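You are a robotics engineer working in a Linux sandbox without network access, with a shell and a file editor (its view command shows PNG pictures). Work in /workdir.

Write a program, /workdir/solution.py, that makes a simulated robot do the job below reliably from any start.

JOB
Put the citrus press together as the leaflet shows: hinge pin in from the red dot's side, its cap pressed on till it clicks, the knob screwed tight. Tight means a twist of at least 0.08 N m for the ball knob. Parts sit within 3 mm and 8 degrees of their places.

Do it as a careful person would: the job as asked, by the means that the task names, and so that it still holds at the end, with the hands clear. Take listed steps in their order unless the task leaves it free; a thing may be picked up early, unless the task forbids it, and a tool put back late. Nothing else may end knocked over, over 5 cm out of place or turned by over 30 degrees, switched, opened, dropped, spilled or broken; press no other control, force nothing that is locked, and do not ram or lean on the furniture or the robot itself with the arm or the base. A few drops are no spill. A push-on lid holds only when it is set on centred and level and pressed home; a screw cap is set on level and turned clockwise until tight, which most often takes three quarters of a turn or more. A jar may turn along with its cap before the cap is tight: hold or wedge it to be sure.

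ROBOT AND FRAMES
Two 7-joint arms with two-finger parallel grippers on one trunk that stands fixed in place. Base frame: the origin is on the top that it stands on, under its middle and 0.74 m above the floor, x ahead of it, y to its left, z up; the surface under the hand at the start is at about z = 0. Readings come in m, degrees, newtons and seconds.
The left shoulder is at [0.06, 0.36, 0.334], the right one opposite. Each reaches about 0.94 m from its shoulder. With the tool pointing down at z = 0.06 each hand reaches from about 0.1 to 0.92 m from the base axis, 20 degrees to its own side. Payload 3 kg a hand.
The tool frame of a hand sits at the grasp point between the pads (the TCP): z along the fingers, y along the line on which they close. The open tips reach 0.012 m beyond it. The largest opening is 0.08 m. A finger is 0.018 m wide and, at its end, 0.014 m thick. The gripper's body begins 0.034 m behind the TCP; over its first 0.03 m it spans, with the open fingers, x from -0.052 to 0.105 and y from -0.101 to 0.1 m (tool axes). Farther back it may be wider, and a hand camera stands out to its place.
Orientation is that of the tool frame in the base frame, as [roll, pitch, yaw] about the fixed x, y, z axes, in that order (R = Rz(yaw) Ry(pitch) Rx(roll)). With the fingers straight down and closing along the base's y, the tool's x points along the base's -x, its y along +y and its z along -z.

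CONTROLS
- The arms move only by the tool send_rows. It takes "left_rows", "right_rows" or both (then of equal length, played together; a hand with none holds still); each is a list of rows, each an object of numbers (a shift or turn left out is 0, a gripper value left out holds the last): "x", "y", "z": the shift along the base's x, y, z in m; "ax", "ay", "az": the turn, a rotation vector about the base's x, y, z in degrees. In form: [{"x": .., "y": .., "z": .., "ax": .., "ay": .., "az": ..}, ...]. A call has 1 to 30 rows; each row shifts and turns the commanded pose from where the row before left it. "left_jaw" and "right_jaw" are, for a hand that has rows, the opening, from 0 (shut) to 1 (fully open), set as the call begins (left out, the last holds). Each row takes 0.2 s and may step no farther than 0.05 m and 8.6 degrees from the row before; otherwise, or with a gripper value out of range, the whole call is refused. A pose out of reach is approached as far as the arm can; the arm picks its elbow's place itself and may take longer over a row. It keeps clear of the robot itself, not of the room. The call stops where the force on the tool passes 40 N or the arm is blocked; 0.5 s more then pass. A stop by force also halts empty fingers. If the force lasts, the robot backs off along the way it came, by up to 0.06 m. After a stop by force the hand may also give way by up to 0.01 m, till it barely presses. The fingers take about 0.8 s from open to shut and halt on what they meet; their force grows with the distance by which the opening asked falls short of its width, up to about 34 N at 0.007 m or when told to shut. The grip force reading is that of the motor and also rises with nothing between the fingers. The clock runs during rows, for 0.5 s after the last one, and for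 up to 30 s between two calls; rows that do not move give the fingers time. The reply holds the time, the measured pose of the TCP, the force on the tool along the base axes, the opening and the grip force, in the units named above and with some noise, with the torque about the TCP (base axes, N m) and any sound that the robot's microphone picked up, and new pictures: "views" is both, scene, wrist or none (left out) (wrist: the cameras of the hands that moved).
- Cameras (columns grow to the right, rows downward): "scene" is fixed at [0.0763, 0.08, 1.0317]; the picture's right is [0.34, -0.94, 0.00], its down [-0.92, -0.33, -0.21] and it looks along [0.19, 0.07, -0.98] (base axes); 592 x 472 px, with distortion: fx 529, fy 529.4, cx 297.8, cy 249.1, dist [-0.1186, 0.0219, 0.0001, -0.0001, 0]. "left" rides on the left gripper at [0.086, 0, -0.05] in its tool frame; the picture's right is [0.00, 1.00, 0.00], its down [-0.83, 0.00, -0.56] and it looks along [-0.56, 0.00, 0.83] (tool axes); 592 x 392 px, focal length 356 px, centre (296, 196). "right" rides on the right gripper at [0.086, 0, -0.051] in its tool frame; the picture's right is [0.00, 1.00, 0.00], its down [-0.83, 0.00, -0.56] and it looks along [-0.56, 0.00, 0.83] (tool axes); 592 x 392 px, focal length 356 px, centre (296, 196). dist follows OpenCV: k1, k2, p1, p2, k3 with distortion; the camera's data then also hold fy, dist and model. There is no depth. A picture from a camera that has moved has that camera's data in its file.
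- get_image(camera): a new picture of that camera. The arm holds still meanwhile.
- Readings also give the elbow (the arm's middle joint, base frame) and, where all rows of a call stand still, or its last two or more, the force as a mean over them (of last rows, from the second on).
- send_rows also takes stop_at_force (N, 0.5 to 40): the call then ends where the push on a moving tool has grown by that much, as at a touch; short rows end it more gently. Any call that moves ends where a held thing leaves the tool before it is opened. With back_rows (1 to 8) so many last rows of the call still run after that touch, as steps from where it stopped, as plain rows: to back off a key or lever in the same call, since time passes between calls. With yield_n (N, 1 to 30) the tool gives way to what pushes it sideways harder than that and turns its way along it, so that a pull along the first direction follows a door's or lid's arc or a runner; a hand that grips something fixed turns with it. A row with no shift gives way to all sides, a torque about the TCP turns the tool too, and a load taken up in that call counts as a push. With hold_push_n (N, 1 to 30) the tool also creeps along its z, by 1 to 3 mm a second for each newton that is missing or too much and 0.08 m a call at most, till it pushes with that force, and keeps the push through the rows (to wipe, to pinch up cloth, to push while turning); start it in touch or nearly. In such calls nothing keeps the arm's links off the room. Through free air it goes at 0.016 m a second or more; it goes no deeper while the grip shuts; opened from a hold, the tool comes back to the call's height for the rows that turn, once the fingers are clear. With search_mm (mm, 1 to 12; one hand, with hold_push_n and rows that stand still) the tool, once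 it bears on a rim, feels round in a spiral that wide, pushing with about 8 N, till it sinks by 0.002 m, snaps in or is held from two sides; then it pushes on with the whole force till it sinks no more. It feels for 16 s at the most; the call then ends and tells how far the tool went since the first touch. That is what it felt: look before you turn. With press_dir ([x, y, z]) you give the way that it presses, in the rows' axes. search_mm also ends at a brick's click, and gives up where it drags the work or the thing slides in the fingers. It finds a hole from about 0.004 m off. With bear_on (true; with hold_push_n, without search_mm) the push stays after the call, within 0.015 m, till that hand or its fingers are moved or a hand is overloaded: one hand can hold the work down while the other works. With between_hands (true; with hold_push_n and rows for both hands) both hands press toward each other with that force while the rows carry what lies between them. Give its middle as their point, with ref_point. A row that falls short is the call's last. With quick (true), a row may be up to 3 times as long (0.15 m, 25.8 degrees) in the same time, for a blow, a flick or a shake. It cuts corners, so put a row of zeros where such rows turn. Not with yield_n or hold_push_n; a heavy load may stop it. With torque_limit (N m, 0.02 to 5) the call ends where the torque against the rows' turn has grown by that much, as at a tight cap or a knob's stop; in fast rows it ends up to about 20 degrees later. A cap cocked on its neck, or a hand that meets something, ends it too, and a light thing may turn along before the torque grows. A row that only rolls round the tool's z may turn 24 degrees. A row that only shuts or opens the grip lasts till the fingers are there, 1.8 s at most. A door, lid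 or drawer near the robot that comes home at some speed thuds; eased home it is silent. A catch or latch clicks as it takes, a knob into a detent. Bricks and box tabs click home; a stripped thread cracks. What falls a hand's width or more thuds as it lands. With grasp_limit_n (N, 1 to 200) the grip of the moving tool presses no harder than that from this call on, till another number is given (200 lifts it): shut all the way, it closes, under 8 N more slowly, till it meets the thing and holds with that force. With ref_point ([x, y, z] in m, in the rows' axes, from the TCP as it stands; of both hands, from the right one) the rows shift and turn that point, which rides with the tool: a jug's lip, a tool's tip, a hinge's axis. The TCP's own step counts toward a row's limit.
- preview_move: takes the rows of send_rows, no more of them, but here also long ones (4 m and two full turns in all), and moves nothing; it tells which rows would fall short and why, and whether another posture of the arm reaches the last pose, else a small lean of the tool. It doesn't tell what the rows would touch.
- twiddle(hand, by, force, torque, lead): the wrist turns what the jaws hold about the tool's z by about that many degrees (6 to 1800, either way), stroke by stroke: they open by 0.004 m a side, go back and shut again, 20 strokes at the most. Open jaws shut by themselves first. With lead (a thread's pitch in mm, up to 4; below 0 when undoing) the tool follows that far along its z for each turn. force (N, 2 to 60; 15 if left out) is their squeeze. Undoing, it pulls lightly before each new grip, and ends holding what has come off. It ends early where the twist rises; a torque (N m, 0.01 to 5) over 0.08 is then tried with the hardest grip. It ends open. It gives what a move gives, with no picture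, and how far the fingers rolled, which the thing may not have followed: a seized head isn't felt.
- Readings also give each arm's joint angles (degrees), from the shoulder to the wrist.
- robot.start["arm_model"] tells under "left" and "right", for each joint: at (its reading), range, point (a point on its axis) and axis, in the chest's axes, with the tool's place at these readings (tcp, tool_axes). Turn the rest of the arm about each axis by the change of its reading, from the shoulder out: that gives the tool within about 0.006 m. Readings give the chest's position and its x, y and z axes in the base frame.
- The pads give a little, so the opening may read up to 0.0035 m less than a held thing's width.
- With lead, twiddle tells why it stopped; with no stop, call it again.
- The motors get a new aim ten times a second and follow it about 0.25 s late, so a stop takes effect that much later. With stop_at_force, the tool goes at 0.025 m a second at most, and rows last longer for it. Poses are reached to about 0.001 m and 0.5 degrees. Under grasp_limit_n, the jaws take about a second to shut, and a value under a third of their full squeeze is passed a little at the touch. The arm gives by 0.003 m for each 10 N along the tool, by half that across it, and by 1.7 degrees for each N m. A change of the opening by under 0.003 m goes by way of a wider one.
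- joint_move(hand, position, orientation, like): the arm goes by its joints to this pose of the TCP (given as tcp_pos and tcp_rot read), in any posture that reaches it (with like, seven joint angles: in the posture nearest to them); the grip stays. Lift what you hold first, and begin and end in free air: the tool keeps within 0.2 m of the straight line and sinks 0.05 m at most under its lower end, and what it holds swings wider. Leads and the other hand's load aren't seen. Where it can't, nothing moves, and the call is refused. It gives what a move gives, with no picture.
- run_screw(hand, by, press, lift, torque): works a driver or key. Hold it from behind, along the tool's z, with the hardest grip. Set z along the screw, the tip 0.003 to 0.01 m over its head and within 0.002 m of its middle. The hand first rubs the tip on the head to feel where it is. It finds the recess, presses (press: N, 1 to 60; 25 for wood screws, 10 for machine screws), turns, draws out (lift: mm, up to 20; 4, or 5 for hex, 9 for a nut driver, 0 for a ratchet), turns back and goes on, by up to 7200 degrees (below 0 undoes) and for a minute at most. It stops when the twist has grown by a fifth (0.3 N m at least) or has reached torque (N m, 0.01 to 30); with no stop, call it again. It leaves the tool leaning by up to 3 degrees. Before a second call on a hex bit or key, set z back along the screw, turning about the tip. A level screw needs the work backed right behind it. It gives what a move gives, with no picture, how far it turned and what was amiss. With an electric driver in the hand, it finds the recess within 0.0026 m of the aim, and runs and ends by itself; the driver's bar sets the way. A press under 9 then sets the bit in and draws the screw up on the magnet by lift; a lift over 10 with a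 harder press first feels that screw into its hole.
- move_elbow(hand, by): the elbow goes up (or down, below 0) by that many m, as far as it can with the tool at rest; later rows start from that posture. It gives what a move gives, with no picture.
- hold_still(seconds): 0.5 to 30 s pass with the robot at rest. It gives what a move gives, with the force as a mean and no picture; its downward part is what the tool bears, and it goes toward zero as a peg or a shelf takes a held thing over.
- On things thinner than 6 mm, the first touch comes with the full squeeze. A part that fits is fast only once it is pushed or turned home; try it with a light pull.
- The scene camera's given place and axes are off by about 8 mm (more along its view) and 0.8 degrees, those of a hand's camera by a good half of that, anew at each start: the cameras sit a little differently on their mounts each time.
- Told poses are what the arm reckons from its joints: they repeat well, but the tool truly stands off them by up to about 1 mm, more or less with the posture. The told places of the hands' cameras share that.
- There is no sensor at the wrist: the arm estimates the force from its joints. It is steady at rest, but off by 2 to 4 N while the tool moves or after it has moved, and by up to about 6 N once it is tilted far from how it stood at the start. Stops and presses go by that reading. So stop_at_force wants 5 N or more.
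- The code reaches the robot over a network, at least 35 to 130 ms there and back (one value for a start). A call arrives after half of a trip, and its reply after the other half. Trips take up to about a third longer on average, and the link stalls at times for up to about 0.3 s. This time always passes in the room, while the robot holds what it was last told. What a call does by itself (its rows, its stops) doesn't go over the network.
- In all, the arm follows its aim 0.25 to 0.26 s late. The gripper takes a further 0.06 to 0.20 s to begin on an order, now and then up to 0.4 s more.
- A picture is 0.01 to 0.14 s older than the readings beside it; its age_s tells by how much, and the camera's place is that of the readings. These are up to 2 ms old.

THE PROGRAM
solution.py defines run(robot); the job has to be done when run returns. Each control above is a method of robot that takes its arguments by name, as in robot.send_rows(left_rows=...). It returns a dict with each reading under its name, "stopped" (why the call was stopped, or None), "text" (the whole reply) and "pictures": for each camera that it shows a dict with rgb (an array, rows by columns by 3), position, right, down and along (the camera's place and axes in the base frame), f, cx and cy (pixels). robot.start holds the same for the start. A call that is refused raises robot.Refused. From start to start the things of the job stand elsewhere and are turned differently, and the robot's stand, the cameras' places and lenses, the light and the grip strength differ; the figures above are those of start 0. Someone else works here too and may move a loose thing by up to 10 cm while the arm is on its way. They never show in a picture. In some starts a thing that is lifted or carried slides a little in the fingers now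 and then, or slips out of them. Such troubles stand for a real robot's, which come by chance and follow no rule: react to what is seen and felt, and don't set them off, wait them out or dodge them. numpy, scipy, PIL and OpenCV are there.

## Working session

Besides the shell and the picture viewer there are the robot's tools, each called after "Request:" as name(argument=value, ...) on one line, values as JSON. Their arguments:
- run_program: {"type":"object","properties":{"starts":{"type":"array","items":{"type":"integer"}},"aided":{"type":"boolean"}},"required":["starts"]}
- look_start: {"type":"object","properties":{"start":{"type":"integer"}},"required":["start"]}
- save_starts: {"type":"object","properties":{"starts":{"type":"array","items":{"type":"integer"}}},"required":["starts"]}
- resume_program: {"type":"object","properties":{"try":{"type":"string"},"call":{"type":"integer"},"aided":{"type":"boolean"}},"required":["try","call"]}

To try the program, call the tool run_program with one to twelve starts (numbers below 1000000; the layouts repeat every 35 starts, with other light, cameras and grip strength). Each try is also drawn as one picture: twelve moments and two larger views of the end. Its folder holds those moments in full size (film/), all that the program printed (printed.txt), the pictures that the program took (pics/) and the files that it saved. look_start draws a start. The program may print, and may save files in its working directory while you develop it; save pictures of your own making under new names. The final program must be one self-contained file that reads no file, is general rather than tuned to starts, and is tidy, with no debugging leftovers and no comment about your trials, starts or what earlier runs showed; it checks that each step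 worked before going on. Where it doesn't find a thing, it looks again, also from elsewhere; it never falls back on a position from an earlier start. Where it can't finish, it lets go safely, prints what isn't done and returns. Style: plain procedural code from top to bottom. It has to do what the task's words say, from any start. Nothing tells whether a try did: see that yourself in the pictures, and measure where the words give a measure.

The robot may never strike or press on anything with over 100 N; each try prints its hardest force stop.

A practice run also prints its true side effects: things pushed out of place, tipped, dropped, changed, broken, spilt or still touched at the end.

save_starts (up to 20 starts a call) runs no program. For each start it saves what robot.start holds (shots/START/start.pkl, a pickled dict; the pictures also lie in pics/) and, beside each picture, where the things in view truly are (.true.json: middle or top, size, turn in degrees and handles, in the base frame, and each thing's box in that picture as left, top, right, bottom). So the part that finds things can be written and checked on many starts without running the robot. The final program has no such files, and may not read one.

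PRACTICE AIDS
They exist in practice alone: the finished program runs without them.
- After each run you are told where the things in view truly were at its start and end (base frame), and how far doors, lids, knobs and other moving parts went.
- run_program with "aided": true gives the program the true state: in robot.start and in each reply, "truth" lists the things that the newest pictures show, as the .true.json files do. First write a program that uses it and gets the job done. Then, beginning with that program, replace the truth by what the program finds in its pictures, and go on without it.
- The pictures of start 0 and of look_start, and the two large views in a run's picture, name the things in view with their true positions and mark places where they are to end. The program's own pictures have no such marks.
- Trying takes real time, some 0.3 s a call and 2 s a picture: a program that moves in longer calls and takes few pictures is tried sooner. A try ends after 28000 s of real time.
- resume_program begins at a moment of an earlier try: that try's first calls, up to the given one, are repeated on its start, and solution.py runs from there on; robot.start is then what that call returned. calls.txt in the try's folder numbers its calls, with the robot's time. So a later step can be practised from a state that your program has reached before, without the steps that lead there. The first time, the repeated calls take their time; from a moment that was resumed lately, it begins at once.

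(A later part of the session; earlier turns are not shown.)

```bash
cd /workdir/dev && cat src/j_steps.py src/z_run.py
```

```text
# ---------------------------------------------------------------- taking and putting

def holds(hand):
    return gap(hand) > 2.5


def miss(name, what):
    """A part that is missed twice in a row may lie otherwise than it seems from above."""
    job["misses"] += 1
    if job["misses"] > 1 or name in job["fallen"] or on_stand(name):
        lose(name, job["at"][name])
    raise Trouble(what % name)


def fetch(plan):
    name, hand, take = plan["name"], plan["hand"], plan["take"]
    set_out(hand, take)
    jaws(hand, plan["opening"])
    for _ in range(4):
        if locate(look(hand), name) < 0.35:
            miss(name, "the %s is not where it was")
        G = job["at"][name] @ take["turn"] @ plan["grasp"]
        if apart(tcp(hand), raised(G, 55))[0] < 3:
            break
        move(hand, raised(G, 55))
    move(hand, raised(G, 25))
    if not feel(hand, G):
        miss(name, "the fingers met something over the %s")
    job["in_hand"] = inv(tcp(hand)) @ job["at"][name] @ take["turn"]
    job["in_hand"][1, 3] = inv(plan["grasp"])[1, 3]
    jaws(hand, 0)
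    if abs(gap(hand) + 1 - plan["width"]) > 4:
        jaws(hand, plan["opening"])
        miss(name, "the fingers missed the %s")
    job.update(held=name, holder=hand, misses=0)
    job["fallen"].pop(name, None)
    move(hand, raised(G, 10), step=5)
    move(hand, raised(G, 55))
    job["trail"][hand] = []
    look_at_load(hand)


def look_at_load(hand):
    view = look(hand)
    if not holds(hand) or check_grip(view) < 0.25:
        raise Trouble("the %s does not sit in the fingers as it should" % job["held"])
    return view


def let_go(hand, T):
    """Opens the fingers with the part at a pose."""
    jaws(hand, gap(hand) + 13)
    job["at"][job["held"]] = T
    job.update(held=None, holder=None)


def set_down(hand, put):
    """Lowers the held part by feel, since it may reach lower than it seems."""
    name = job["held"]
    check_grip(look(hand))
    G = put["goal"] @ inv(job["in_hand"])
    move(hand, raised(G, 55), raised(G, 30))
    feel(hand, G, step=3)
    if not holds(hand):
        raise Trouble("the %s left the fingers" % name)
    let_go(hand, put["goal"])
    job["set down"].append(name)
    if put.get("unsure"):
        lose(name, put["goal"])


def doubt_lever():
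    """Till the pin is in, the lever lies loose and may have shifted."""
    if job["checked"][-1:] == ["lever"]:
        job["checked"].pop()


def slide_stand(way):
    hand, grasp = way["hand"], way["grasp"]
    set_out(hand, way)
    jaws(hand, way["opening"])
    if check_stand(look(hand))["stand"] < 0.35:
        raise Trouble("the stand is not where it was")
    S = job["at"]["stand"]
    move(hand, S @ grasp @ shift(z=-55), S @ grasp @ shift(z=-38))
    if not feel(hand, S @ grasp):
        raise Trouble("the fingers met something over the column")
    try:
        jaws(hand, 0)
        for share in (0.25, 0.5, 0.75, 1):
            if gap(hand) < 20:
                raise Trouble("the fingers lost the column")
            move(hand, between(S, way["goal"], share) @ grasp, step=8)
    finally:
        jaws(hand, way["opening"])
        doubt_lever()
        move_stand(tcp(hand) @ inv(grasp))
        job["trail"][hand] = [tcp(hand) @ shift(z=-55)]


def aim(step):
    """The tool pose that brings the held part to a pose in the frame of its seat."""
    return seat(job["held"]) @ step @ inv(job["in_hand"])


def sight(hand, near=True):
    if check_stand(look_at_load(hand), near=near)["stand"] < 0.35 and not near:
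        raise Trouble("the stand is not where it was")


def require_room(steps):
    """The way was planned for a stand and a grip that may have shifted since."""
    name = job["held"]
    solids = obstacles([name] + ["funnel"] * (name == "reamer") + ["pin"] * (name == "cap"))
    if room_along([aim(step) for step in steps], hand_points(WIDTH[name]), solids) <= 0:
        raise Trouble("the hand has no room to mount the %s" % name)


def require_at(goal, within):
    length, angle = apart(tcp(job["holder"]), aim(goal))
    if length > within or angle > 2 * within:
        raise Trouble("the %s stopped %.0f mm and %.0f degrees from its place" % (job["held"], length, angle))


def slide_in_cup(hand, way, goal):
    move(hand, aim(way[1]))
    sight(hand)
    require_room(way[1:])
    feel(hand, aim(way[2]))
    require_at(way[2], 4)
    sight(hand)
    move(hand, aim(way[3]), step=2)
    require_at(goal, 3)


def line_up(hand, way):
    move(hand, aim(way[1]))
    for _ in range(3):
        sight(hand)
        if apart(tcp(hand), aim(way[1]))[0] < 1.2:
            break
        move(hand, aim(way[1]), step=2)
    require_room(way[1:])


def lower_in(hand, way, goal):
    line_up(hand, way)
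    feel(hand, aim(way[2]), step=3)
    require_at(way[2], 3.3)
    if job["held"] == "knob":
        centred = job["at"]["stand"] @ way[2] @ inv(job["in_hand"])
        move(hand, pose((*centred[:2, 3], tcp(hand)[2, 3]), centred[:3, :3]), step=1)


def lower_lever(hand, way, goal):
    """Sways the eye into the narrow slot between the cheeks. If it caught on one, the lever has turned in the grip."""
    line_up(hand, way)
    sway = [(0, 0), (0.8, 1), (-0.8, 2), (0.8, 3.5), (-0.8, 5), (0, 6.5)]
    move(hand, *[aim(shift(x, 0, -down) @ way[1]) for x, down in sway], step=0.6)
    feel(hand, aim(way[2]), step=3)
    sight(hand)
    require_at(way[2], 3.5)


def push_pin_in(hand, way, goal):
    """If the pin is blocked, the lever is checked again, and every second time it is put in anew."""
    move(hand, aim(shift(50) @ goal))
    sight(hand)
    move(hand, aim(shift(45) @ goal), step=2)
    sight(hand)
    require_room(way[1:])
    start, at_rest = job["at"]["stand"], reading(hand, "ft_force")
    for out in (43, 37, 31, 25, 16, 8, 0.5):
        move(hand, aim(shift(out) @ goal), step=2)
        seen = check_stand(look(hand), near=True)["stand"]
        load = (reading(hand, "ft_force") - at_rest) @ start[:3, 0]
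        if out > 1 and (load > 5.5 or seen < 0.18 or (inv(start) @ job["at"]["stand"])[0, 3] < -2.5):
            doubt_lever()
            job["blocks"] += 1
            if job["blocks"] % 2 == 0:
                job["mounted"].remove("lever")
            raise Trouble("the pin is blocked")
    require_at(goal, 3)


def press_together(hand, seat, touch):
    """One hand keeps the cap at the cheek while the other pushes the pin into it. Tells whether the pin went in."""
    other, axis, went_in = OTHER[hand], job["at"]["stand"][:3, 0], False
    at_rest = reading(hand, "ft_force")
    for _ in range(20):
        short, out = (seat - tcp(hand))[:3, 3] @ axis, (tcp(other) - touch)[:3, 3] @ axis
        load = (at_rest - reading(hand, "ft_force")) @ axis
        went_in |= out < 4.5 and load < 8
        if "snap" in job["heard"] or out < 2 and load > 14 or load > 22 or job["read"]["stopped"]:
            break
        shift_both({hand: axis * np.clip(short + (0.6 if out < 1.5 else -0.4), -1, 1.3),
                    other: -axis * np.clip(out + 0.6, 0.3, 1.2)})
    shift_both({each: (tcp(each) - job["sent"][each])[:3, 3] @ axis * axis for each in SIDE})
    return went_in or "snap" in job["heard"]


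def press_cap_on(hand, way, goal):
    other = OTHER[hand]
    move(hand, aim(shift(-16) @ goal))
    sight(hand)
    require_room(way[1:])
    push = choose(other, ways_to_push(), 0, ["cap", "pin"], np.inf, reading(hand, "joint angles"))
    if not push:
        raise Trouble("the %s hand cannot get at the pin" % other)
    jaws(other, 0)
    swing(other, push["path"][0], push["joints"])
    move(other, push["path"][1])
    planned = job["at"]["stand"]
    move(hand, aim(shift(-12) @ goal), step=2)
    sight(hand)
    move(hand, aim(shift(-1) @ goal), step=2)
    touch = job["at"]["stand"] @ inv(planned) @ push["path"][2]
    move(other, shift(*8 * planned[:3, 0]) @ touch, step=3)
    job["heard"] = ""
    went_in = press_together(hand, aim(goal), touch)
    back_out(other)
    if not went_in:
        raise Trouble("the pin did not go into the cap")


def squeeze_cap_home():
    """Shuts the fingers over the pin's head and the cap, which is home once the two span no more than they should."""
    options = []
    for heading, tilt in [(heading, tilt) for heading in (90, 270) for tilt in range(-30, 46, 15)]:
        G = job["at"]["stand"] @ tool((-1.3, HINGE_Y, HINGE_Z + 3), heading, tilt)
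        options.append(dict(cost=abs(tilt) / 40, path=[looking_at(G, G[:3, 3], 150, 180), raised(G, 45), G]))
    ways = list(filter(None, [choose(hand, options, 76, []) for hand in SIDE]))
    if not ways:
        raise Trouble("no hand has room to squeeze the cap")
    way = min(ways, key=lambda way: way["cost"] + 2 * parked(way["hand"]))
    hand, grip = way["hand"], inv(job["at"]["stand"]) @ way["path"][2]
    set_out(hand, way)
    jaws(hand, 76)
    if check_stand(look(hand))["stand"] < 0.35:
        raise Trouble("the stand is not where it was")
    move(hand, raised(job["at"]["stand"] @ grip, 45), raised(job["at"]["stand"] @ grip, 20))
    feel(hand, job["at"]["stand"] @ grip)
    jaws(hand, 0)
    call("hold_still", seconds=1)
    span = gap(hand)
    jaws(hand, 76)
    back_out(hand)
    return 57 < span < 60


def screw_knob(hand):
    """Turns the knob on its stud till the twist has risen to twice what counts as tight."""
    for _ in range(5):
        call("twiddle", hand=hand, by=1080, force=15, torque=0.16, lead=1.0)
        job["sent"][hand], job["trail"][hand] = tcp(hand), [raised(tcp(hand), 55)]
        if job["read"]["stopped"] and ("torque" in job["read"]["stopped"] or not holds(hand)):
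            return holds(hand)
    return False


def confirm(name, first_views=()):
    """Counts a part as done once it shows in its place and, if it is the cap or the knob, is fast."""
    if not inspect(name, first_views):
        raise Trouble("the %s is not in its place" % name)
    if name == "cap" and name not in job["fast"] and squeeze_cap_home():
        job["fast"].append(name)
    if name in ("cap", "knob") and name not in job["fast"]:
        raise Trouble("the %s is not fast" % name)
    job["checked"].append(name)


def mount(hand, put):
    name, way, goal = job["held"], put["way"], put["goal"]
    job["attempts"] += 1
    sight(hand, near=False)
    require_room(way)
    move(hand, aim(way[0]))
    sight(hand, near=name in ("pin", "cap"))
    special = {"cup": slide_in_cup, "lever": lower_lever, "pin": push_pin_in, "cap": press_cap_on}
    special.get(name, lower_in)(hand, way, goal)
    let_go(hand, seat(name) @ PLACE[name])
    job["mounted"].append(name)
    if name == "knob" and screw_knob(hand):
        job["fast"].append(name)
    back_out(hand)
    if name == "cap" and "snap" in job["heard"] and "pop" not in job["heard"]:
        job["fast"].append(name)
    confirm(name, [look(hand)])

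# ---------------------------------------------------------------- the job

def regain_free_air():
    """Takes the hands back the way they came, and notes if the held part has fallen."""
    name, hand = job["held"], job["holder"]
    if name:
        jaws(hand, 0)
    if name and not holds(hand):
        job.update(held=None, holder=None)
        lose(name, tcp(hand))
    for hand in sorted(SIDE, key=lambda hand: hand == job["holder"]):
        back_out(hand)


def deliver(plan):
    set_out(plan["hand"], plan["put"])
    (mount if plan["mounts"] else set_down)(plan["hand"], plan["put"])


def recover(name):
    """Looks for a part that has gone out of sight: on the stand if it may be there, and then on the table."""
    survey()
    stand = job["at"]["stand"][:2, 3]
    if name in job["mounted"] or np.linalg.norm(job["fallen"].get(name, stand) - stand) < 140:
        try:
            return confirm(name)
        except Trouble:
            if name in job["at"]:
                raise
    job["fallen"].setdefault(name, stand)
    hunt(name)


def transfer(name):
    """Takes a part to its place, or first takes it or the stand to where that is easier."""
    last = job["at"][name]
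    survey([part for part in PLACE if not on_stand(part) and part not in job["fallen"]])
    if name not in job["at"]:
        lose(name, last)
        raise Trouble("the %s is not where it was" % name)
    job["rounds"][name] += 1
    later = list(PLACE)[list(PLACE).index(name) + 1:] if name in ("lever", "pin") else []
    names = [part for part in [name] + later if part in job["at"] and lies_well(part) and not on_stand(part)]
    slide = job["rounds"][name] <= 4 and name in names and plan_slide(names)
    plan = None if slide else plan_next(name)
    if not plan:
        return slide_stand(slide or plan_clearing(name))
    job.update(mounts=plan["mounts"], attempts=0)
    fetch(plan)
    if plan["put"]:
        deliver(plan)


def advance(last):
    """Goes on with the first part that is not done, and tells whether all are done up to the last one."""
    name = next(part for part in PLACE if part not in job["checked"])
    if job["held"]:
        deliver(plan_put(job["held"], job["held"] == name and job["mounts"] and job["attempts"] < 2))
    elif name in job["mounted"] or name not in job["at"]:
        recover(name)
    else:
        transfer(name)
    return last in job["checked"]


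def persist(step, *arguments):
    """Repeats a step till it tells that it is done, within limits of rounds and of time."""
    deadline = job["read"]["t"] + 1500
    for _ in range(36):
        try:
            regain_free_air()
            if step(*arguments):
                return
        except Trouble as trouble:
            print("Trying again, since %s." % trouble)
        if job["read"]["t"] > deadline:
            break
    raise Trouble("a step failed too often")


def withdraw():
    if job["held"]:
        deliver(plan_put(job["held"], False))
        return False
    for hand in SIDE:
        park(hand)
    return True


def run(robot):
    job.clear()
    job.update({"set down": []}, robot=robot, read=robot.start, heard="", at={}, boards=[], clutter=[], held=None,
               holder=None, mounted=["stand"], checked=[], fast=[], fallen={}, misses=0, blocks=0)
    job["eye"] = {hand: inv(CAMERA) for hand in SIDE}
    job["sent"] = {hand: tcp(hand) for hand in SIDE}
    job["rounds"], job["chance"] = dict.fromkeys(PLACE, 0), np.random.default_rng(0)
    job["shunned"] = {hand: [] for hand in SIDE}
    job["trail"] = {hand: [raised(tcp(hand), max(0, 360 - tcp(hand)[2, 3]))] for hand in SIDE}
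    for steps in ([(explore,)] + [(advance, name) for name in PLACE], [(withdraw,)]):
        try:
            for step in steps:
                persist(*step)
        except Trouble as trouble:
            print("Giving up, since %s." % trouble)
    undone = ["mounting the " + name for name in PLACE if name not in job["checked"]]
    print("Not done: %s." % ", ".join(undone) if undone else "The citrus press is put together.")
```

```bash
cd /workdir/dev && (timeout 280 python3 fake.py 0 7 11 > /tmp/f1.txt 2>&1 & timeout 280 python3 fake.py 6 2 4 > /tmp/f2.txt 2>&1; wait); cat /tmp/f1.txt /tmp/f2.txt | cut -c1-220 | tail -60
```

```text
    return _confirm(name,*a)
  File "/workdir/dev/sol.py", line 2154, in confirm
    if not inspect(name, first_views):
           ~~~~~~~^^^^^^^^^^^^^^^^^^^
  File "/workdir/dev/sol.py", line 1489, in inspect
    askew = views and name in ("funnel", "reamer", "lever") and find_askew(views, name)
                                                                ~~~~~~~~~~^^^^^^^^^^^^^
  File "/workdir/dev/sol.py", line 1457, in find_askew
    spread = dict(furnish_all(views), stand=STAND_NEAR)
                  ~~~~~~~~~~~^^^^^^^
  File "/workdir/dev/sol.py", line 1408, in furnish_all
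    furnish(view, "slack %d" % i)
    ~~~~~~~^^^^^^^^^^^^^^^^^^^^^^
  File "/workdir/dev/sol.py", line 1350, in furnish
    room, stand, things = eye + [slack, inv(view["tool"])], job["at"].get("stand"), []
                                            ~~~~^^^^^^^^
KeyError: 'tool'
Traceback (most recent call last):
  File "/workdir/dev/fake.py", line 84, in <module>
    for a in sys.argv[1:]: go(*map(int,a.split(':')))
                           ~~^^^^^^^^^^^^^^^^^^^^^^^^
  File "/workdir/dev/fake.py", line 80, in go
    try: sol.run(r)
         ~~~~~~~^^^
  File "/workdir/dev/sol.py", line 2283, in run
    persist(*step)
    ~~~~~~~^^^^^^^
  File "/workdir/dev/sol.py", line 2253, in persist
    if step(*arguments):
       ~~~~^^^^^^^^^^^^
  File "/workdir/dev/sol.py", line 2243, in advance
    transfer(name)
    ~~~~~~~~^^^^^^
  File "/workdir/dev/sol.py", line 2232, in transfer
    deliver(plan)
    ~~~~~~~^^^^^^
  File "/workdir/dev/sol.py", line 2198, in deliver
    (mount if plan["mounts"] else set_down)(plan["hand"], plan["put"])
    ~~~~~~~~~~~~~~~~~~~~~~~~~~~~~~~~~~~~~~~^^^^^^^^^^^^^^^^^^^^^^^^^^^
  File "/workdir/dev/sol.py", line 2179, in mount
    confirm(name, [look(hand)])
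    ~~~~~~~^^^^^^^^^^^^^^^^^^^^
  File "/workdir/dev/fake.py", line 56, in confirm
    return _confirm(name,*a)
  File "/workdir/dev/sol.py", line 2154, in confirm
    if not inspect(name, first_views):
           ~~~~~~~^^^^^^^^^^^^^^^^^^^
  File "/workdir/dev/sol.py", line 1489, in inspect
    askew = views and name in ("funnel", "reamer", "lever") and find_askew(views, name)
                                                                ~~~~~~~~~~^^^^^^^^^^^^^
  File "/workdir/dev/sol.py", line 1457, in find_askew
    spread = dict(furnish_all(views), stand=STAND_NEAR)
                  ~~~~~~~~~~~^^^^^^^
  File "/workdir/dev/sol.py", line 1408, in furnish_all
    furnish(view, "slack %d" % i)
    ~~~~~~~^^^^^^^^^^^^^^^^^^^^^^
  File "/workdir/dev/sol.py", line 1350, in furnish
    room, stand, things = eye + [slack, inv(view["tool"])], job["at"].get("stand"), []
                                            ~~~~^^^^^^^^
KeyError: 'tool'
```

```bash
cd /workdir/dev && cat src/a_head.py src/b_shapes.py src/c_kin.py src/d_plan.py
```

```text
"""Puts the citrus press together: cup, funnel, reamer, lever, hinge pin, pin cap, ball knob.

Lengths are in mm and angles in degrees; a pose is a 4 x 4 matrix. The stand's frame has x toward
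the red dot, y toward the column and z up.
"""
import cv2
import numpy as np
from scipy.spatial.transform import Rotation

job = {}


class Trouble(Exception):
    """A step did not go as it should."""


# ---------------------------------------------------------------- poses

def pose(position=(0, 0, 0), axes=np.eye(3)):
    T = np.eye(4)
    T[:3, :3], T[:3, 3] = axes, position
    return T


def shift(x=0, y=0, z=0):
    return pose((x, y, z))


def spin(x=0, y=0, z=0):
    return pose(axes=Rotation.from_rotvec([x, y, z], degrees=True).as_matrix())


def flat(x, y, yaw=0, z=0):
    return shift(x, y, z) @ spin(z=yaw)


def inv(T):
    return pose(-T[:3, 3] @ T[:3, :3], T[:3, :3].T)


def apply(T, points):
    return np.asarray(points, float) @ T[:3, :3].T + T[:3, 3]


def yaw_of(T):
    return np.degrees(np.arctan2(T[1, 0], T[0, 0]))


def upright(T):
    return flat(T[0, 3], T[1, 3], yaw_of(T))


def difference(A, B):
    """Shift and rotation vector, in the outer frame, that lead from A to B."""
    return B[:3, 3] - A[:3, 3], Rotation.from_matrix(B[:3, :3] @ A[:3, :3].T).as_rotvec(degrees=True)


def apart(A, B):
    return [np.linalg.norm(v) for v in difference(A, B)]


def between(A, B, share):
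    step, turn = difference(A, B)
    return pose(A[:3, 3] + share * step, spin(*share * turn)[:3, :3] @ A[:3, :3])


def tool(position, heading=0, tilt=0):
    """Fingers down, camera toward the heading; a tilt leans the hand away from the camera's side."""
    return pose(position) @ spin(z=heading) @ spin(y=-tilt) @ spin(x=180)


# ---------------------------------------------------------------- shapes of the parts, for the cameras

ALONG_X = (2, 0, 1)
ALONG_Y = (1, 2, 0)


def skin(rings):
    rings = np.array(rings, float)
    m, n = rings.shape[:2]
    a, b = [g.ravel() for g in np.meshgrid(np.arange(m - 1) * n, np.arange(n), indexing="ij")]
    c = (b + 1) % n
    faces = [np.column_stack([a + b, a + c, a + n + c]), np.column_stack([a + b, a + n + c, a + n + b])]
    return rings.reshape(-1, 3), np.vstack(faces)


def lathe(profile, sides=48, at=(0, 0, 0), axes=(0, 1, 2)):
    t = np.arange(sides) * 2 * np.pi / sides
    circle = np.column_stack([np.cos(t), np.sin(t)])
    points, faces = skin([level(circle * max(r, 0.01), z) for r, z in profile])
    return points[:, axes] + at, faces


def disc(radius, at, axes=(0, 1, 2)):
    return lathe([(0, -0.02), (radius, 0), (0, 0.02)], 24, at, axes)


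def level(polygon, z):
    return np.column_stack([polygon, np.full(len(polygon), z)])


def prism(polygon, low, high, axes=(0, 1, 2)):
    polygon = np.array(polygon, float)
    core = polygon * 0.001 + polygon.mean(0) * 0.999
    points, faces = skin([level(core, low), level(polygon, low), level(polygon, high), level(core, high)])
    return points[:, axes], faces


def block(x0, x1, y0, y1, z0, z1):
    return prism([(x0, y0), (x1, y0), (x1, y1), (x0, y1)], z0, z1)


def rounded(x0, x1, y0, y1, radii):
    corners = []
    for i, (x, y, sx, sy) in enumerate([(x1, y1, 1, 1), (x0, y1, -1, 1), (x0, y0, -1, -1), (x1, y0, 1, -1)]):
        r = radii[i]
        t = (i + np.linspace(0, 1, 5 if r else 1)) * np.pi / 2
        corners.append(np.column_stack([x + r * (np.cos(t) - sx), y + r * (np.sin(t) - sy)]))
    return np.vstack(corners)


def mesh(*pieces):
    """Joins pieces, and lists the edges that can show in a picture with the two faces at each."""
    points = np.vstack([p for p, _ in pieces])
    firsts = np.cumsum([0] + [len(p) for p, _ in pieces])
    faces = np.vstack([f + first for (_, f), first in zip(pieces, firsts)])
    normals = np.cross(points[faces[:, 1]] - points[faces[:, 0]], points[faces[:, 2]] - points[faces[:, 0]])
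    normals /= np.linalg.norm(normals, axis=1, keepdims=True) + 1e-30
    edges = np.sort(np.vstack([faces[:, [0, 1]], faces[:, [1, 2]], faces[:, [2, 0]]]), 1)
    order = np.lexsort(edges.T)
    edges, owner = edges[order], order % len(faces)
    k = np.flatnonzero((edges[1:] == edges[:-1]).all(1))
    edges, sides = edges[k], np.column_stack([owner[k], owner[k + 1]])
    bend = (normals[sides[:, 0]] * normals[sides[:, 1]]).sum(1)
    keep = (bend < 0.9999) & (np.linalg.norm(points[edges[:, 0]] - points[edges[:, 1]], axis=1) > 0.2)
    return dict(points=points, faces=faces, normals=normals, edges=edges[keep], sides=sides[keep],
                crease=bend[keep] < 0.8)


RING_Y, HINGE_Y, HINGE_Z, CHEEK_X = -16, 52, 149.2, 16.5
EYE_Y, EYE_Z, DOME_Y, STUD_Y = 88.1, 42.9, 20.4, -82.9
CHEEK = rounded(40, 64, 138, 160.2, [8.5, 4.3, 0, 0])
BALL = [(13.6 * np.cos(t), 15.9 + 13.6 * np.sin(t)) for t in np.radians(np.linspace(-34, 90, 11))]
PAD = rounded(-5.2, 12.2, -8.7, 8.7, [4.3, 0, 0, 4.3])
MESH = {
    "stand": mesh(prism(rounded(-54.9, 54.9, -75.9, 75.9, [27.8] * 4), 3.4, 9.7),
                  prism(rounded(-16.4, 16.4, 40.1, 64, [1.8] * 4), 12, 140.5),
                  prism(CHEEK, 8.55, CHEEK_X, ALONG_X), prism(CHEEK, -CHEEK_X, -8.55, ALONG_X),
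                  lathe([(32.2, 92.2), (40, 92.2), (40, 99.5), (33.2, 99.5), (32.2, 98.5), (32.2, 92.21)],
                        at=(0, RING_Y, 0)),
                  block(-11.8, 11.8, 23, 41, 89.1, 98.7),
                  *[disc(r, (x, HINGE_Y, HINGE_Z), ALONG_X) for r, x in [(4.2, 16.53), (4.2, -8.52), (3.3, -16.53)]],
                  disc(5.4, (36, 52, 12.2)), disc(5.5, (16.8, 52, 128.5), ALONG_X)),
    "cup": mesh(lathe([(0, 0), (25.8, 0), (28, 61.8), (25, 61.8), (22.9, 3.9), (0, 3.9)])),
    "funnel": mesh(lathe([(12.8, 0), (14, 0), (31.8, 9.8), (31.8, 18), (38, 18), (38, 32), (35.2, 32), (35.2, 21),
                          (29, 21), (29, 12.2), (12.81, 0.5), (12.8, 0.01)]),
                   block(37.5, 63.8, -6.9, 6.9, 22, 30.8)),
    "reamer": mesh(lathe([(0, 0), (34.6, 0), (34.6, 2.8), (20, 2.8), (20, 10), (18.8, 17), (15.1, 24), (9.2, 30),
                          (3.7, 34), (0, 36)])),
    "lever": mesh(block(-7.75, 7.75, -94, 83.4, 36.8, 49),
                  lathe([(0, -7.95), (7, -7.95), (7, 7.95), (0, 7.95)], 24, (0, EYE_Y, EYE_Z), ALONG_X),
                  lathe([(0, 0), (29, 0), (29, 14), (27.5, 21), (22.4, 28), (16, 35), (13, 37)], at=(0, DOME_Y, 0)),
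                  lathe([(2.7, 49), (2.7, 62), (0, 62)], 16, (0, STUD_Y, 0))),
    "pin": mesh(lathe([(0, -26.9), (1.8, -26.9), (3, -25.2), (3, 15), (7.85, 15), (7.85, 25.4), (7.65, 26.2),
                       (7.05, 26.8), (6.25, 27), (0, 27)], 32, axes=ALONG_X)),
    "cap": mesh(lathe([(0, -6.9), (6.1, -6.9), (7, -6.66), (7.66, -6), (7.9, -5.1), (7.9, 7), (4.15, 7), (3.1, 6),
                       (3.1, -2), (0, -2)], 32, axes=ALONG_X)),
    "knob": mesh(lathe([(0, 0), (9.3, 0), (9.3, 5.8)] + BALL, 32)),
    "rest": mesh(block(-55, 55, -25, 25, 0, 8)),
    "pad": mesh(prism(PAD, 0, 9.4, ALONG_Y)),
    "finger": mesh(block(-10, 10, -0.5, 15.5, -6.5, 12.5),
                   prism([(-0.5, -6.5), (9, -24), (28, -24), (15.5, -2)], -10.5, 10.5, ALONG_X),
                   block(-11.5, 11.5, 9, 28, -40, -24)),
}
PLACE = {
    "cup": flat(0, RING_Y, 0, 12.1),
    "funnel": flat(0, RING_Y, 180, 81.8),
    "reamer": flat(0, RING_Y, 0, 102.8),
    "lever": shift(0, HINGE_Y - EYE_Y, HINGE_Z - EYE_Z),
    "pin": shift(CHEEK_X - 15, HINGE_Y, HINGE_Z),
    "cap": shift(-CHEEK_X - 7.3, HINGE_Y, HINGE_Z),
    "knob": shift(0, HINGE_Y - EYE_Y + STUD_Y, HINGE_Z + 6),
}


# ---------------------------------------------------------------- the arms

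SIDE = {"left": 1, "right": -1}
OTHER = {"left": "right", "right": "left"}
LINKS = [(0, 333, 0), (0, 0, -90), (0, 316, 90), (82.5, 0, 90), (-82.5, 384, -90), (0, 0, 90), (88, 0, 90)]
WRIST_TO_TCP = 207
# The joints' ranges, less what would stretch the arm out or turn its shoulder over.
LOW = np.array([-130, -70, -135, 36, -164, -33, -209.0])
HIGH = np.array([130, 99, 135, 174, 164, 179, 119.0])
# With the sixth joint under this, the wrist is nearly straight and moves by the joints tend to be refused.
STRAIGHT_WRIST = 8
# How much a turn of each joint moves the hand, against one of the shoulder.
SWEEP = np.array([1, 1, 1, 1, 0.6, 0.6, 0.3])
PARK = {"left": np.array([-78, -5, 0, 108, 0, 77, 0.0]), "right": np.array([-35, -22, 0, 122, 0, 80, 0.0])}
# Balls that cover the right arm, whose mirror image the left one is: joint frame, middle in that frame, radius.
ARM_BALLS = [(0, (0, -30, -85), 62), (1, (0, 0, 62), 68), (1, (0, 0, -62), 68), (1, (0, -85, 30), 62),
             (2, (0, 0, -210), 62), (2, (0, 0, -140), 60), (2, (0, 0, -70), 62), (3, (0, 0, 55), 62),
             (3, (0, 0, -55), 62), (3, (-60, 70, 0), 58), (4, (0, 0, -270), 60), (4, (0, 10, -210), 58),
             (4, (0, 70, -140), 42), (4, (0, 85, -70), 42), (4, (0, 75, 0), 52), (5, (0, 0, 0), 56),
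             (5, (45, 0, 0), 48), (6, (0, 0, -35), 50), (6, (0, 0, 20), 48)]
UPPER, LOWER = slice(0, 7), slice(12, None)
BALL_RADII = np.array([r for _, _, r in ARM_BALLS])


def turns(axis, angles):
    """Rotation matrices about the axis with that number; the angles are in radians."""
    i, j = (axis + 1) % 3, (axis + 2) % 3
    M = np.zeros(np.shape(angles) + (3, 3))
    M[..., axis, axis] = 1
    M[..., i, i] = M[..., j, j] = np.cos(angles)
    M[..., j, i] = np.sin(angles)
    M[..., i, j] = -M[..., j, i]
    return M


def joint_frames(hand, joints):
    """Origins and axes of the seven joints and of the tool, for each row of joint readings."""
    joints, s = np.atleast_2d(joints), -SIDE[hand]
    q = np.radians(joints * [s, 1, s, -1, s, -1, s] + [0, 0, 0, 0, 0, 180, 180])
    axes, origin, frames = np.tile(np.eye(3), (len(q), 1, 1)), np.array([60, -360 * s, 1.0]), []
    for i, (a, d, twist) in enumerate(LINKS):
        origin = origin + a * axes[:, :, 0]
        axes = axes @ turns(0, np.radians(twist))
        origin = origin + d * axes[:, :, 2]
        axes = axes @ turns(2, q[:, i])
        frames.append((origin, axes))
    return frames + [(origin + WRIST_TO_TCP * axes[:, :, 2], axes)]


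def tool_poses(hand, joints):
    return [pose(p, axes) for p, axes in zip(*joint_frames(hand, joints)[-1])]


def arm_balls(hand, joints):
    frames = joint_frames("right", joints)
    balls = np.stack([frames[i][0] + frames[i][1] @ np.array(p, float) for i, p, _ in ARM_BALLS], 1)
    return balls * [1, -SIDE[hand], 1]


def postures(hand, T):
    """All joint readings that reach a tool pose, with the last joint in steps of 3 degrees."""
    s, last = -SIDE[hand], np.arange(-207, 118, 3.0)
    R6 = T[:3, :3] @ turns(2, -np.radians(s * last + 180)) @ turns(0, -np.pi / 2)
    reach = np.array([60, -360 * s, 334]) - (T[:3, 3] - WRIST_TO_TCP * T[:3, 2] - 88 * R6[:, :, 0])
    upper, lower = np.hypot(82.5, 316), np.hypot(82.5, 384)
    bend = ((reach ** 2).sum(1) - upper ** 2 - lower ** 2) / (2 * upper * lower)
    q4 = -np.arccos(np.clip(bend, -1, 1)) - np.arctan2(82.5, 316) - np.arctan2(82.5, 384)
    v4 = np.array([82.5, -384, 0]) + turns(2, -q4) @ np.array([-82.5, -316, 0])
    v6 = np.einsum("nji,nj->ni", R6, reach)
    swing = v4[:, 1] / np.hypot(v6[:, 0], v6[:, 1])
    possible, found = (abs(bend) < 1) & (abs(swing) < 1), []
    for wrist in (1, -1):
        q6 = np.arctan2(v6[:, 0], v6[:, 1]) + wrist * np.arccos(np.clip(swing, -1, 1))
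        w = np.einsum("nij,nj->ni", turns(2, q6), v6)
        q5 = np.arctan2(v4[:, 0], v4[:, 2]) - np.arctan2(w[:, 0], w[:, 2])
        R3 = R6 @ turns(2, -q6) @ turns(1, -q5) @ turns(2, -q4) @ turns(0, -np.pi / 2)
        for e in (1, -1):
            q1, q3 = np.arctan2(e * R3[:, 1, 2], e * R3[:, 0, 2]), np.arctan2(e * R3[:, 2, 1], -e * R3[:, 2, 0])
            q2 = e * np.arccos(np.clip(R3[:, 2, 2], -1, 1))
            joints = (np.degrees(np.column_stack([s * q1, q2, s * q3, -q4, s * q5, np.pi - q6])) + 180) % 360 - 180
            joints = np.column_stack([joints, last])
            found.append(joints[possible & (joint_margin(joints) > 2)])
    return np.vstack(found)


def joint_margin(joints):
    return np.minimum(joints - LOW, HIGH - joints).min(-1)


# ---------------------------------------------------------------- room for the hand and the arm

def box(x0, x1, y0, y1, z0, z1):
    return (shift((x0 + x1) / 2, (y0 + y1) / 2, (z0 + z1) / 2),
            np.array([x1 - x0, y1 - y0, z1 - z0]) / 2, None)


def tube(x, y, inner, outer, z0, z1):
    return shift(x, y, (z0 + z1) / 2), np.array([outer, outer, (z1 - z0) / 2]), inner


def ball(middle, radius):
    return shift(*middle), np.full(3, radius), -1


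def placed(T, solids):
    return [(T @ middle, half, inner) for middle, half, inner in solids]


LEAFLET_SLOPE, LEAFLET_LENGTH = 60, 305
HULL = {
    "stand": [box(-55, 55, -76, 76, 0, 11), box(-17, 17, 39, 64, 0, 160), tube(0, RING_Y, 32, 40, 91, 100),
              box(-11, 11, 22, 40, 88, 99)],
    "cup": [tube(0, 0, 0, 28, 0, 62)],
    "funnel": [tube(0, 0, 0, 38, 0, 32), box(36, 64, -7, 7, 22, 31)],
    "reamer": [tube(0, 0, 0, 35, 0, 3), tube(0, 0, 0, 20, 0, 24), tube(0, 0, 0, 12, 0, 36)],
    "lever": [box(-8, 8, -95, 95, 36, 50), tube(0, DOME_Y, 0, 28, 0, 30), tube(0, DOME_Y, 0, 14, 30, 41),
              tube(0, STUD_Y, 0, 3, 40, 62)],
    "pin": [box(-27, 15, -3, 3, -3, 3), box(15, 27, -8, 8, -8, 8)],
    "cap": [box(-7, 7, -8, 8, -8, 8)],
    "knob": [ball((0, 0, 16), 14), tube(0, 0, 0, 9, 0, 6)],
    "rest": [box(-55, 55, -25, 25, 0, 7)],
}
TABLE = box(-400, 900, -1200, 1200, -400, 0)
WALL = box(215, 400, -1200, 1200, 0, 1200)
MAST = [tube(0, 0, 0, 52, 0, 120), box(-140, 74, -30, 30, 95, 150), box(-400, 22, -22, 22, 0, 1200)]
BODY = [box(-20, 20, -102, 102, -103, -34), box(-53, -20, -18, 18, -80, -39),
        *placed(shift(92, 0, -64) @ spin(y=-34), [box(-14, 14, -14, 14, -14, 14)]),
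        *placed(shift(30, 0, -95) @ spin(y=-24), [box(0, 55, -4, 4, -4, 4)]),
        tube(0, 0, 0, 45, -165, -105), box(-8, 8, -104, 104, -126, -103),
        *[placed(spin(z=turn), [box(40, 88, -22, 22, -146, -108)])[0] for turn in (135, -135)]]
HAND = BODY + [box(-10, 10, -45, 45, -34, 12)]


def arm_foot(hand):
    y = 360 * SIDE[hand]
    return [tube(60, y, 0, 68, 0, 330), box(-100, 60, y - 98, y + 98, 0, 120), tube(60, y, 0, 98, 0, 25)]


def arm_hull(hand, joints):
    balls = [ball(middle, radius + 22) for middle, radius in zip(arm_balls(hand, joints)[0], BALL_RADII)]
    return arm_foot(hand) + balls + placed(tool_poses(hand, joints)[0], HAND)


def leaflet_hull(T):
    """A leaflet on its easel with the wall behind it. Its frame lies in the middle of its lower edge."""
    board = placed(spin(y=-LEAFLET_SLOPE), [box(0, LEAFLET_LENGTH, -212, 212, -70, 2)])
    return placed(T, board + [box(100, 230, -212, 212, 0, 150)]) + placed(shift(T[0, 3]), [WALL])


def obstacles(without=()):
    solids = [TABLE] + MAST + job["boards"] + job["clutter"]
    for name, T in job["at"].items():
        if name not in without:
            solids += placed(T, HULL[name])
    return solids


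def clearance(points, solids, enough=60):
    """Distance of each point from the nearest solid, as far as it is under `enough`."""
    flat_points = points.reshape(-1, 3)
    least = np.full(len(flat_points), float(enough))
    low, high = flat_points.min(0) - enough, flat_points.max(0) + enough
    for T, half, inner in solids:
        span = abs(T[:3, :3]) @ half
        if (T[:3, 3] + span < low).any() or (T[:3, 3] - span > high).any():
            continue
        x, y, z = abs((flat_points - T[:3, 3]) @ T[:3, :3]).T
        if inner == -1:
            least = np.minimum(least, np.maximum(np.sqrt(x * x + y * y + z * z) - half[0], -1))
            continue
        if inner is None:
            a, b = x - half[0], y - half[1]
        else:
            r = np.hypot(x, y)
            a, b = r - half[0], inner - r if inner else -1 - r
        c = z - half[2]
        outside = np.sqrt(np.maximum(a, 0) ** 2 + np.maximum(b, 0) ** 2 + np.maximum(c, 0) ** 2)
        least = np.minimum(least, np.where(outside > 0, outside, -1))
    return least.reshape(points.shape[:-1])


def cloud(solids, spacing=9):
    """Points on the outside of solids."""
    points = []
    for T, half, inner in solids:
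        grid = np.stack(np.meshgrid(*[np.linspace(-1, 1, int(2 * h / spacing) + 2) for h in half]), -1).reshape(-1, 3)
        grid = grid[abs(grid).max(1) == 1]
        if inner is not None:
            grid[:, :2] *= (abs(grid[:, :2]).max(1) / (np.hypot(grid[:, 0], grid[:, 1]) + 1e-9))[:, None]
        points.append(apply(T, grid * half))
    return np.vstack(points)


FINGER = cloud([box(-9, 9, 0, 14, -6, 12), box(-9, 9, 6, 17, -13, -6), box(-9, 9, 9, 21, -21, -13),
                box(-10, 10, 11, 26, -34, -23)], 7)
GRIPPER = np.vstack([cloud(BODY[:4], 11), cloud(BODY[4:], 20)])
# The robot lets no row take the gripper's housing into the zones round the arms' feet.
HOUSING = cloud(BODY[:1], 25)
KEEP_OFF = [tube(60, 360 * side, 0, 104, 0, 330) for side in SIDE.values()]


def finger_points(gap):
    finger = FINGER + [0, gap / 2, 0]
    return np.vstack([finger, finger * [1, -1, 1]])


def hand_points(gap):
    return np.vstack([finger_points(gap), GRIPPER])


def room_along(path, points, solids, enough=30):
    poses = path[:1]
    for A, B in zip(path, path[1:]):
        n = int(max(apart(A, B)[0] / 20, apart(A, B)[1] / 8)) + 1
        poses += [between(A, B, (i + 1) / n) for i in range(n)]
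    return clearance(np.stack([apply(T, points) for T in poses]), solids, enough).min()


def arm_room(hand, joints, solids):
    """How far each posture keeps the arm from the solids, from itself and from the postures that have failed."""
    balls, (origin, axes) = arm_balls(hand, joints), joint_frames(hand, joints)[-1]
    folded = np.linalg.norm(balls[:, LOWER, None] - balls[:, None, UPPER], axis=3) - BALL_RADII[LOWER, None]
    rooms = [clearance(balls[:, 4:], solids, 130) - BALL_RADII[4:],
             clearance(balls[:, LOWER], arm_foot(hand), 130) - BALL_RADII[LOWER] - 10,
             clearance((balls[:, UPPER] - origin[:, None]) @ axes, HAND, 150) - BALL_RADII[UPPER] - 17,
             folded.min(1) - BALL_RADII[UPPER] - 10]
    rooms += [abs(joints - failed).max(1, keepdims=True) - 6 for failed in job["shunned"][hand]]
    return np.hstack(rooms).min(1)


def squeeze_cost(room, least, ample):
    """Nothing for ample room, more and more toward the least room that will do, endless under it."""
    return np.where(room < least, np.inf, np.maximum((ample - room) / (ample - least), 0) ** 2)


def posture_cost(hand, joints, solids):
    elbow_height = joint_frames(hand, joints)[3][0][:, 2]
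    return (4 * squeeze_cost(joint_margin(joints), 4, 20) + 3 * squeeze_cost(arm_room(hand, joints, solids), 8, 50)
            + (660 - elbow_height) / 250 + (joints[:, 2] / 130) ** 2 + (joints[:, 4] / 150) ** 2
            + np.clip((STRAIGHT_WRIST + 5 - joints[:, 5]) / 4, 0, 2.5))


def follow(hand, path, solids, bound, before):
    """Cost of the arm's best way along tool poses, and its first and last postures. A far `before` posture costs."""
    first = joints = postures(hand, path[0])[::2]
    cost = posture_cost(hand, joints, solids) if len(joints) else np.zeros(0)
    for T in path[1:]:
        options, good = postures(hand, T), cost < bound
        if not len(options) or not good.any():
            return np.inf, None, None
        first, joints, cost = first[good], joints[good], cost[good]
        nearest = options[((joints[:, None] - options) ** 2).sum(2).argmin(1)]
        jump, joints = abs(nearest - joints).max(1), nearest
        cost = np.maximum(cost, posture_cost(hand, joints, solids) + 3 * squeeze_cost(60 - jump, 15, 35))
    if before is not None:
        cost = cost + abs(first - before) @ SWEEP / 170
    return (cost.min(), first[cost.argmin()], joints[cost.argmin()]) if len(first) else (np.inf, None, None)


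def hand_cost(option, gap, without):
    path, fingers = option["path"], finger_points(gap)
    if min(apply(T, fingers)[:, 2].min() for T in path) < -1.5:
        return np.inf
    cost = 2 * squeeze_cost(room_along(path, HOUSING, KEEP_OFF), 5, 20)
    if cost < np.inf:
        cost += 4 * squeeze_cost(room_along(path, GRIPPER, obstacles(without)), 2, 16)
    if cost < np.inf:
        cost += 2 * squeeze_cost(room_along(path, fingers, obstacles(without)[1:]), 2, 12)
    if cost < np.inf and "load" in option:
        cost += 2 * squeeze_cost(room_along(path, option["load"], obstacles(without + job["mounted"])[1:]), 3, 16)
    return cost


def choose(hand, options, gap, without, bound=np.inf, other_posture=None):
    """The cheapest option. Each has a `path` of tool poses and a `cost`, and may name a `load` of points."""
    idle = arm_hull(OTHER[hand], PARK[OTHER[hand]] if other_posture is None else other_posture)
    solids, points, best = obstacles(without) + idle, hand_points(gap), None
    for option in options:
        if "hand_cost" not in option and option["cost"] < bound:
            option["hand_cost"] = hand_cost(option, gap, without)
    for option in sorted(options, key=lambda o: o["cost"] + o.get("hand_cost", np.inf)):
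        cost = option["cost"] + option.get("hand_cost", np.inf)
        if cost + 0.5 >= bound:
            break
        cost += 3 * squeeze_cost(room_along(option["path"], points, idle + arm_foot(hand), 50), 8, 45)
        if cost < bound:
            arm_cost, first, last = follow(hand, option["path"], solids, bound - cost, option.get("before"))
            if cost + arm_cost < bound:
                bound = cost + arm_cost
                best = dict(option, cost=bound, joints=first, last_joints=last, hand=hand)
    return best


def route(hand, start, goal, points, solids):
    """Postures that lead from one to another with the arm, and the points that ride on the tool, in free air."""
    def room(joints):
        origin, axes = joint_frames(hand, joints)[-1]
        riding = origin[:, None] + points @ axes.transpose(0, 2, 1)
        own = np.linalg.norm(riding[:, ::3, None] - arm_balls(hand, joints)[:, None, UPPER], axis=3) - BALL_RADII[UPPER]
        return np.min([clearance(riding, solids + arm_foot(hand), 40).min(1), own.min((1, 2)),
                       arm_room(hand, joints, solids) + 22], 0)

    def free(a, b):
        steps = np.linspace(a, b, int(abs((b - a) * SWEEP).max() / 2.5) + 2)
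        need = np.minimum(ample, (room_at_ends - 4 + 0.4 * abs((steps[:, None] - ends) * SWEEP).max(2)).min(1))
        return all((room(steps[i::4]) >= need[i::4]).all() for i in (2, 0, 1, 3) if len(steps) > i)

    def stray(joints, spread):
        """A posture near by: with the tool a little higher up, or with the joints turned at random."""
        T = shift(*chance.normal((0, 0, 3 * spread), 2 * spread)) @ tool_poses(hand, joints)[0]
        options = postures(hand, T @ spin(*chance.normal(0, spread / 2, 3)))
        if len(options) and chance.random() < 0.6:
            return options[abs(options - joints).sum(1).argmin()]
        return joints + chance.normal(0, spread, 7) - [0, spread, 0, 0, 0, 0, 0]

    def modest(via, slack):
        """Whether a posture keeps the tool about as low and as upright as it is at the ends."""
        heights, tilts = np.array([(T[2, 3], T[2, 2]) for T in tool_poses(hand, np.vstack([via, ends]))]).T
        return (joint_margin(via) > 6 and via[5] > STRAIGHT_WRIST - slack / 20
                and heights[0] < heights[1:].max() + 40 + slack / 2 and tilts[0] < tilts[1:].max() + 0.1 + slack / 600)

    ends, ample = np.array([start, goal]), 35
    room_at_ends, ways = room(ends), ([[start]], [[goal]])
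    if free(start, goal):
        return [start, goal]
    chance = job["chance"]
    for attempt in range(1400):
        side, ample = attempt % 2, 35 - attempt / 100
        way = ways[side][chance.integers(len(ways[side])) if attempt > 60 else 0]
        via = stray(way[-1], chance.uniform(8, 40))
        via += max(chance.uniform(-0.3, 0.4), 0) * (ends[1 - side] - via)
        if not modest(via, attempt) or not free(way[-1], via):
            continue
        ways[side].append(way + [via])
        for other in sorted(ways[1 - side], key=lambda w: abs((w[-1] - via) * SWEEP).sum())[:3]:
            if free(via, other[-1]):
                whole = way + [via] + other[::-1]
                return whole[::-1] if side else whole
    raise Trouble("no free way for the %s arm" % hand)
```

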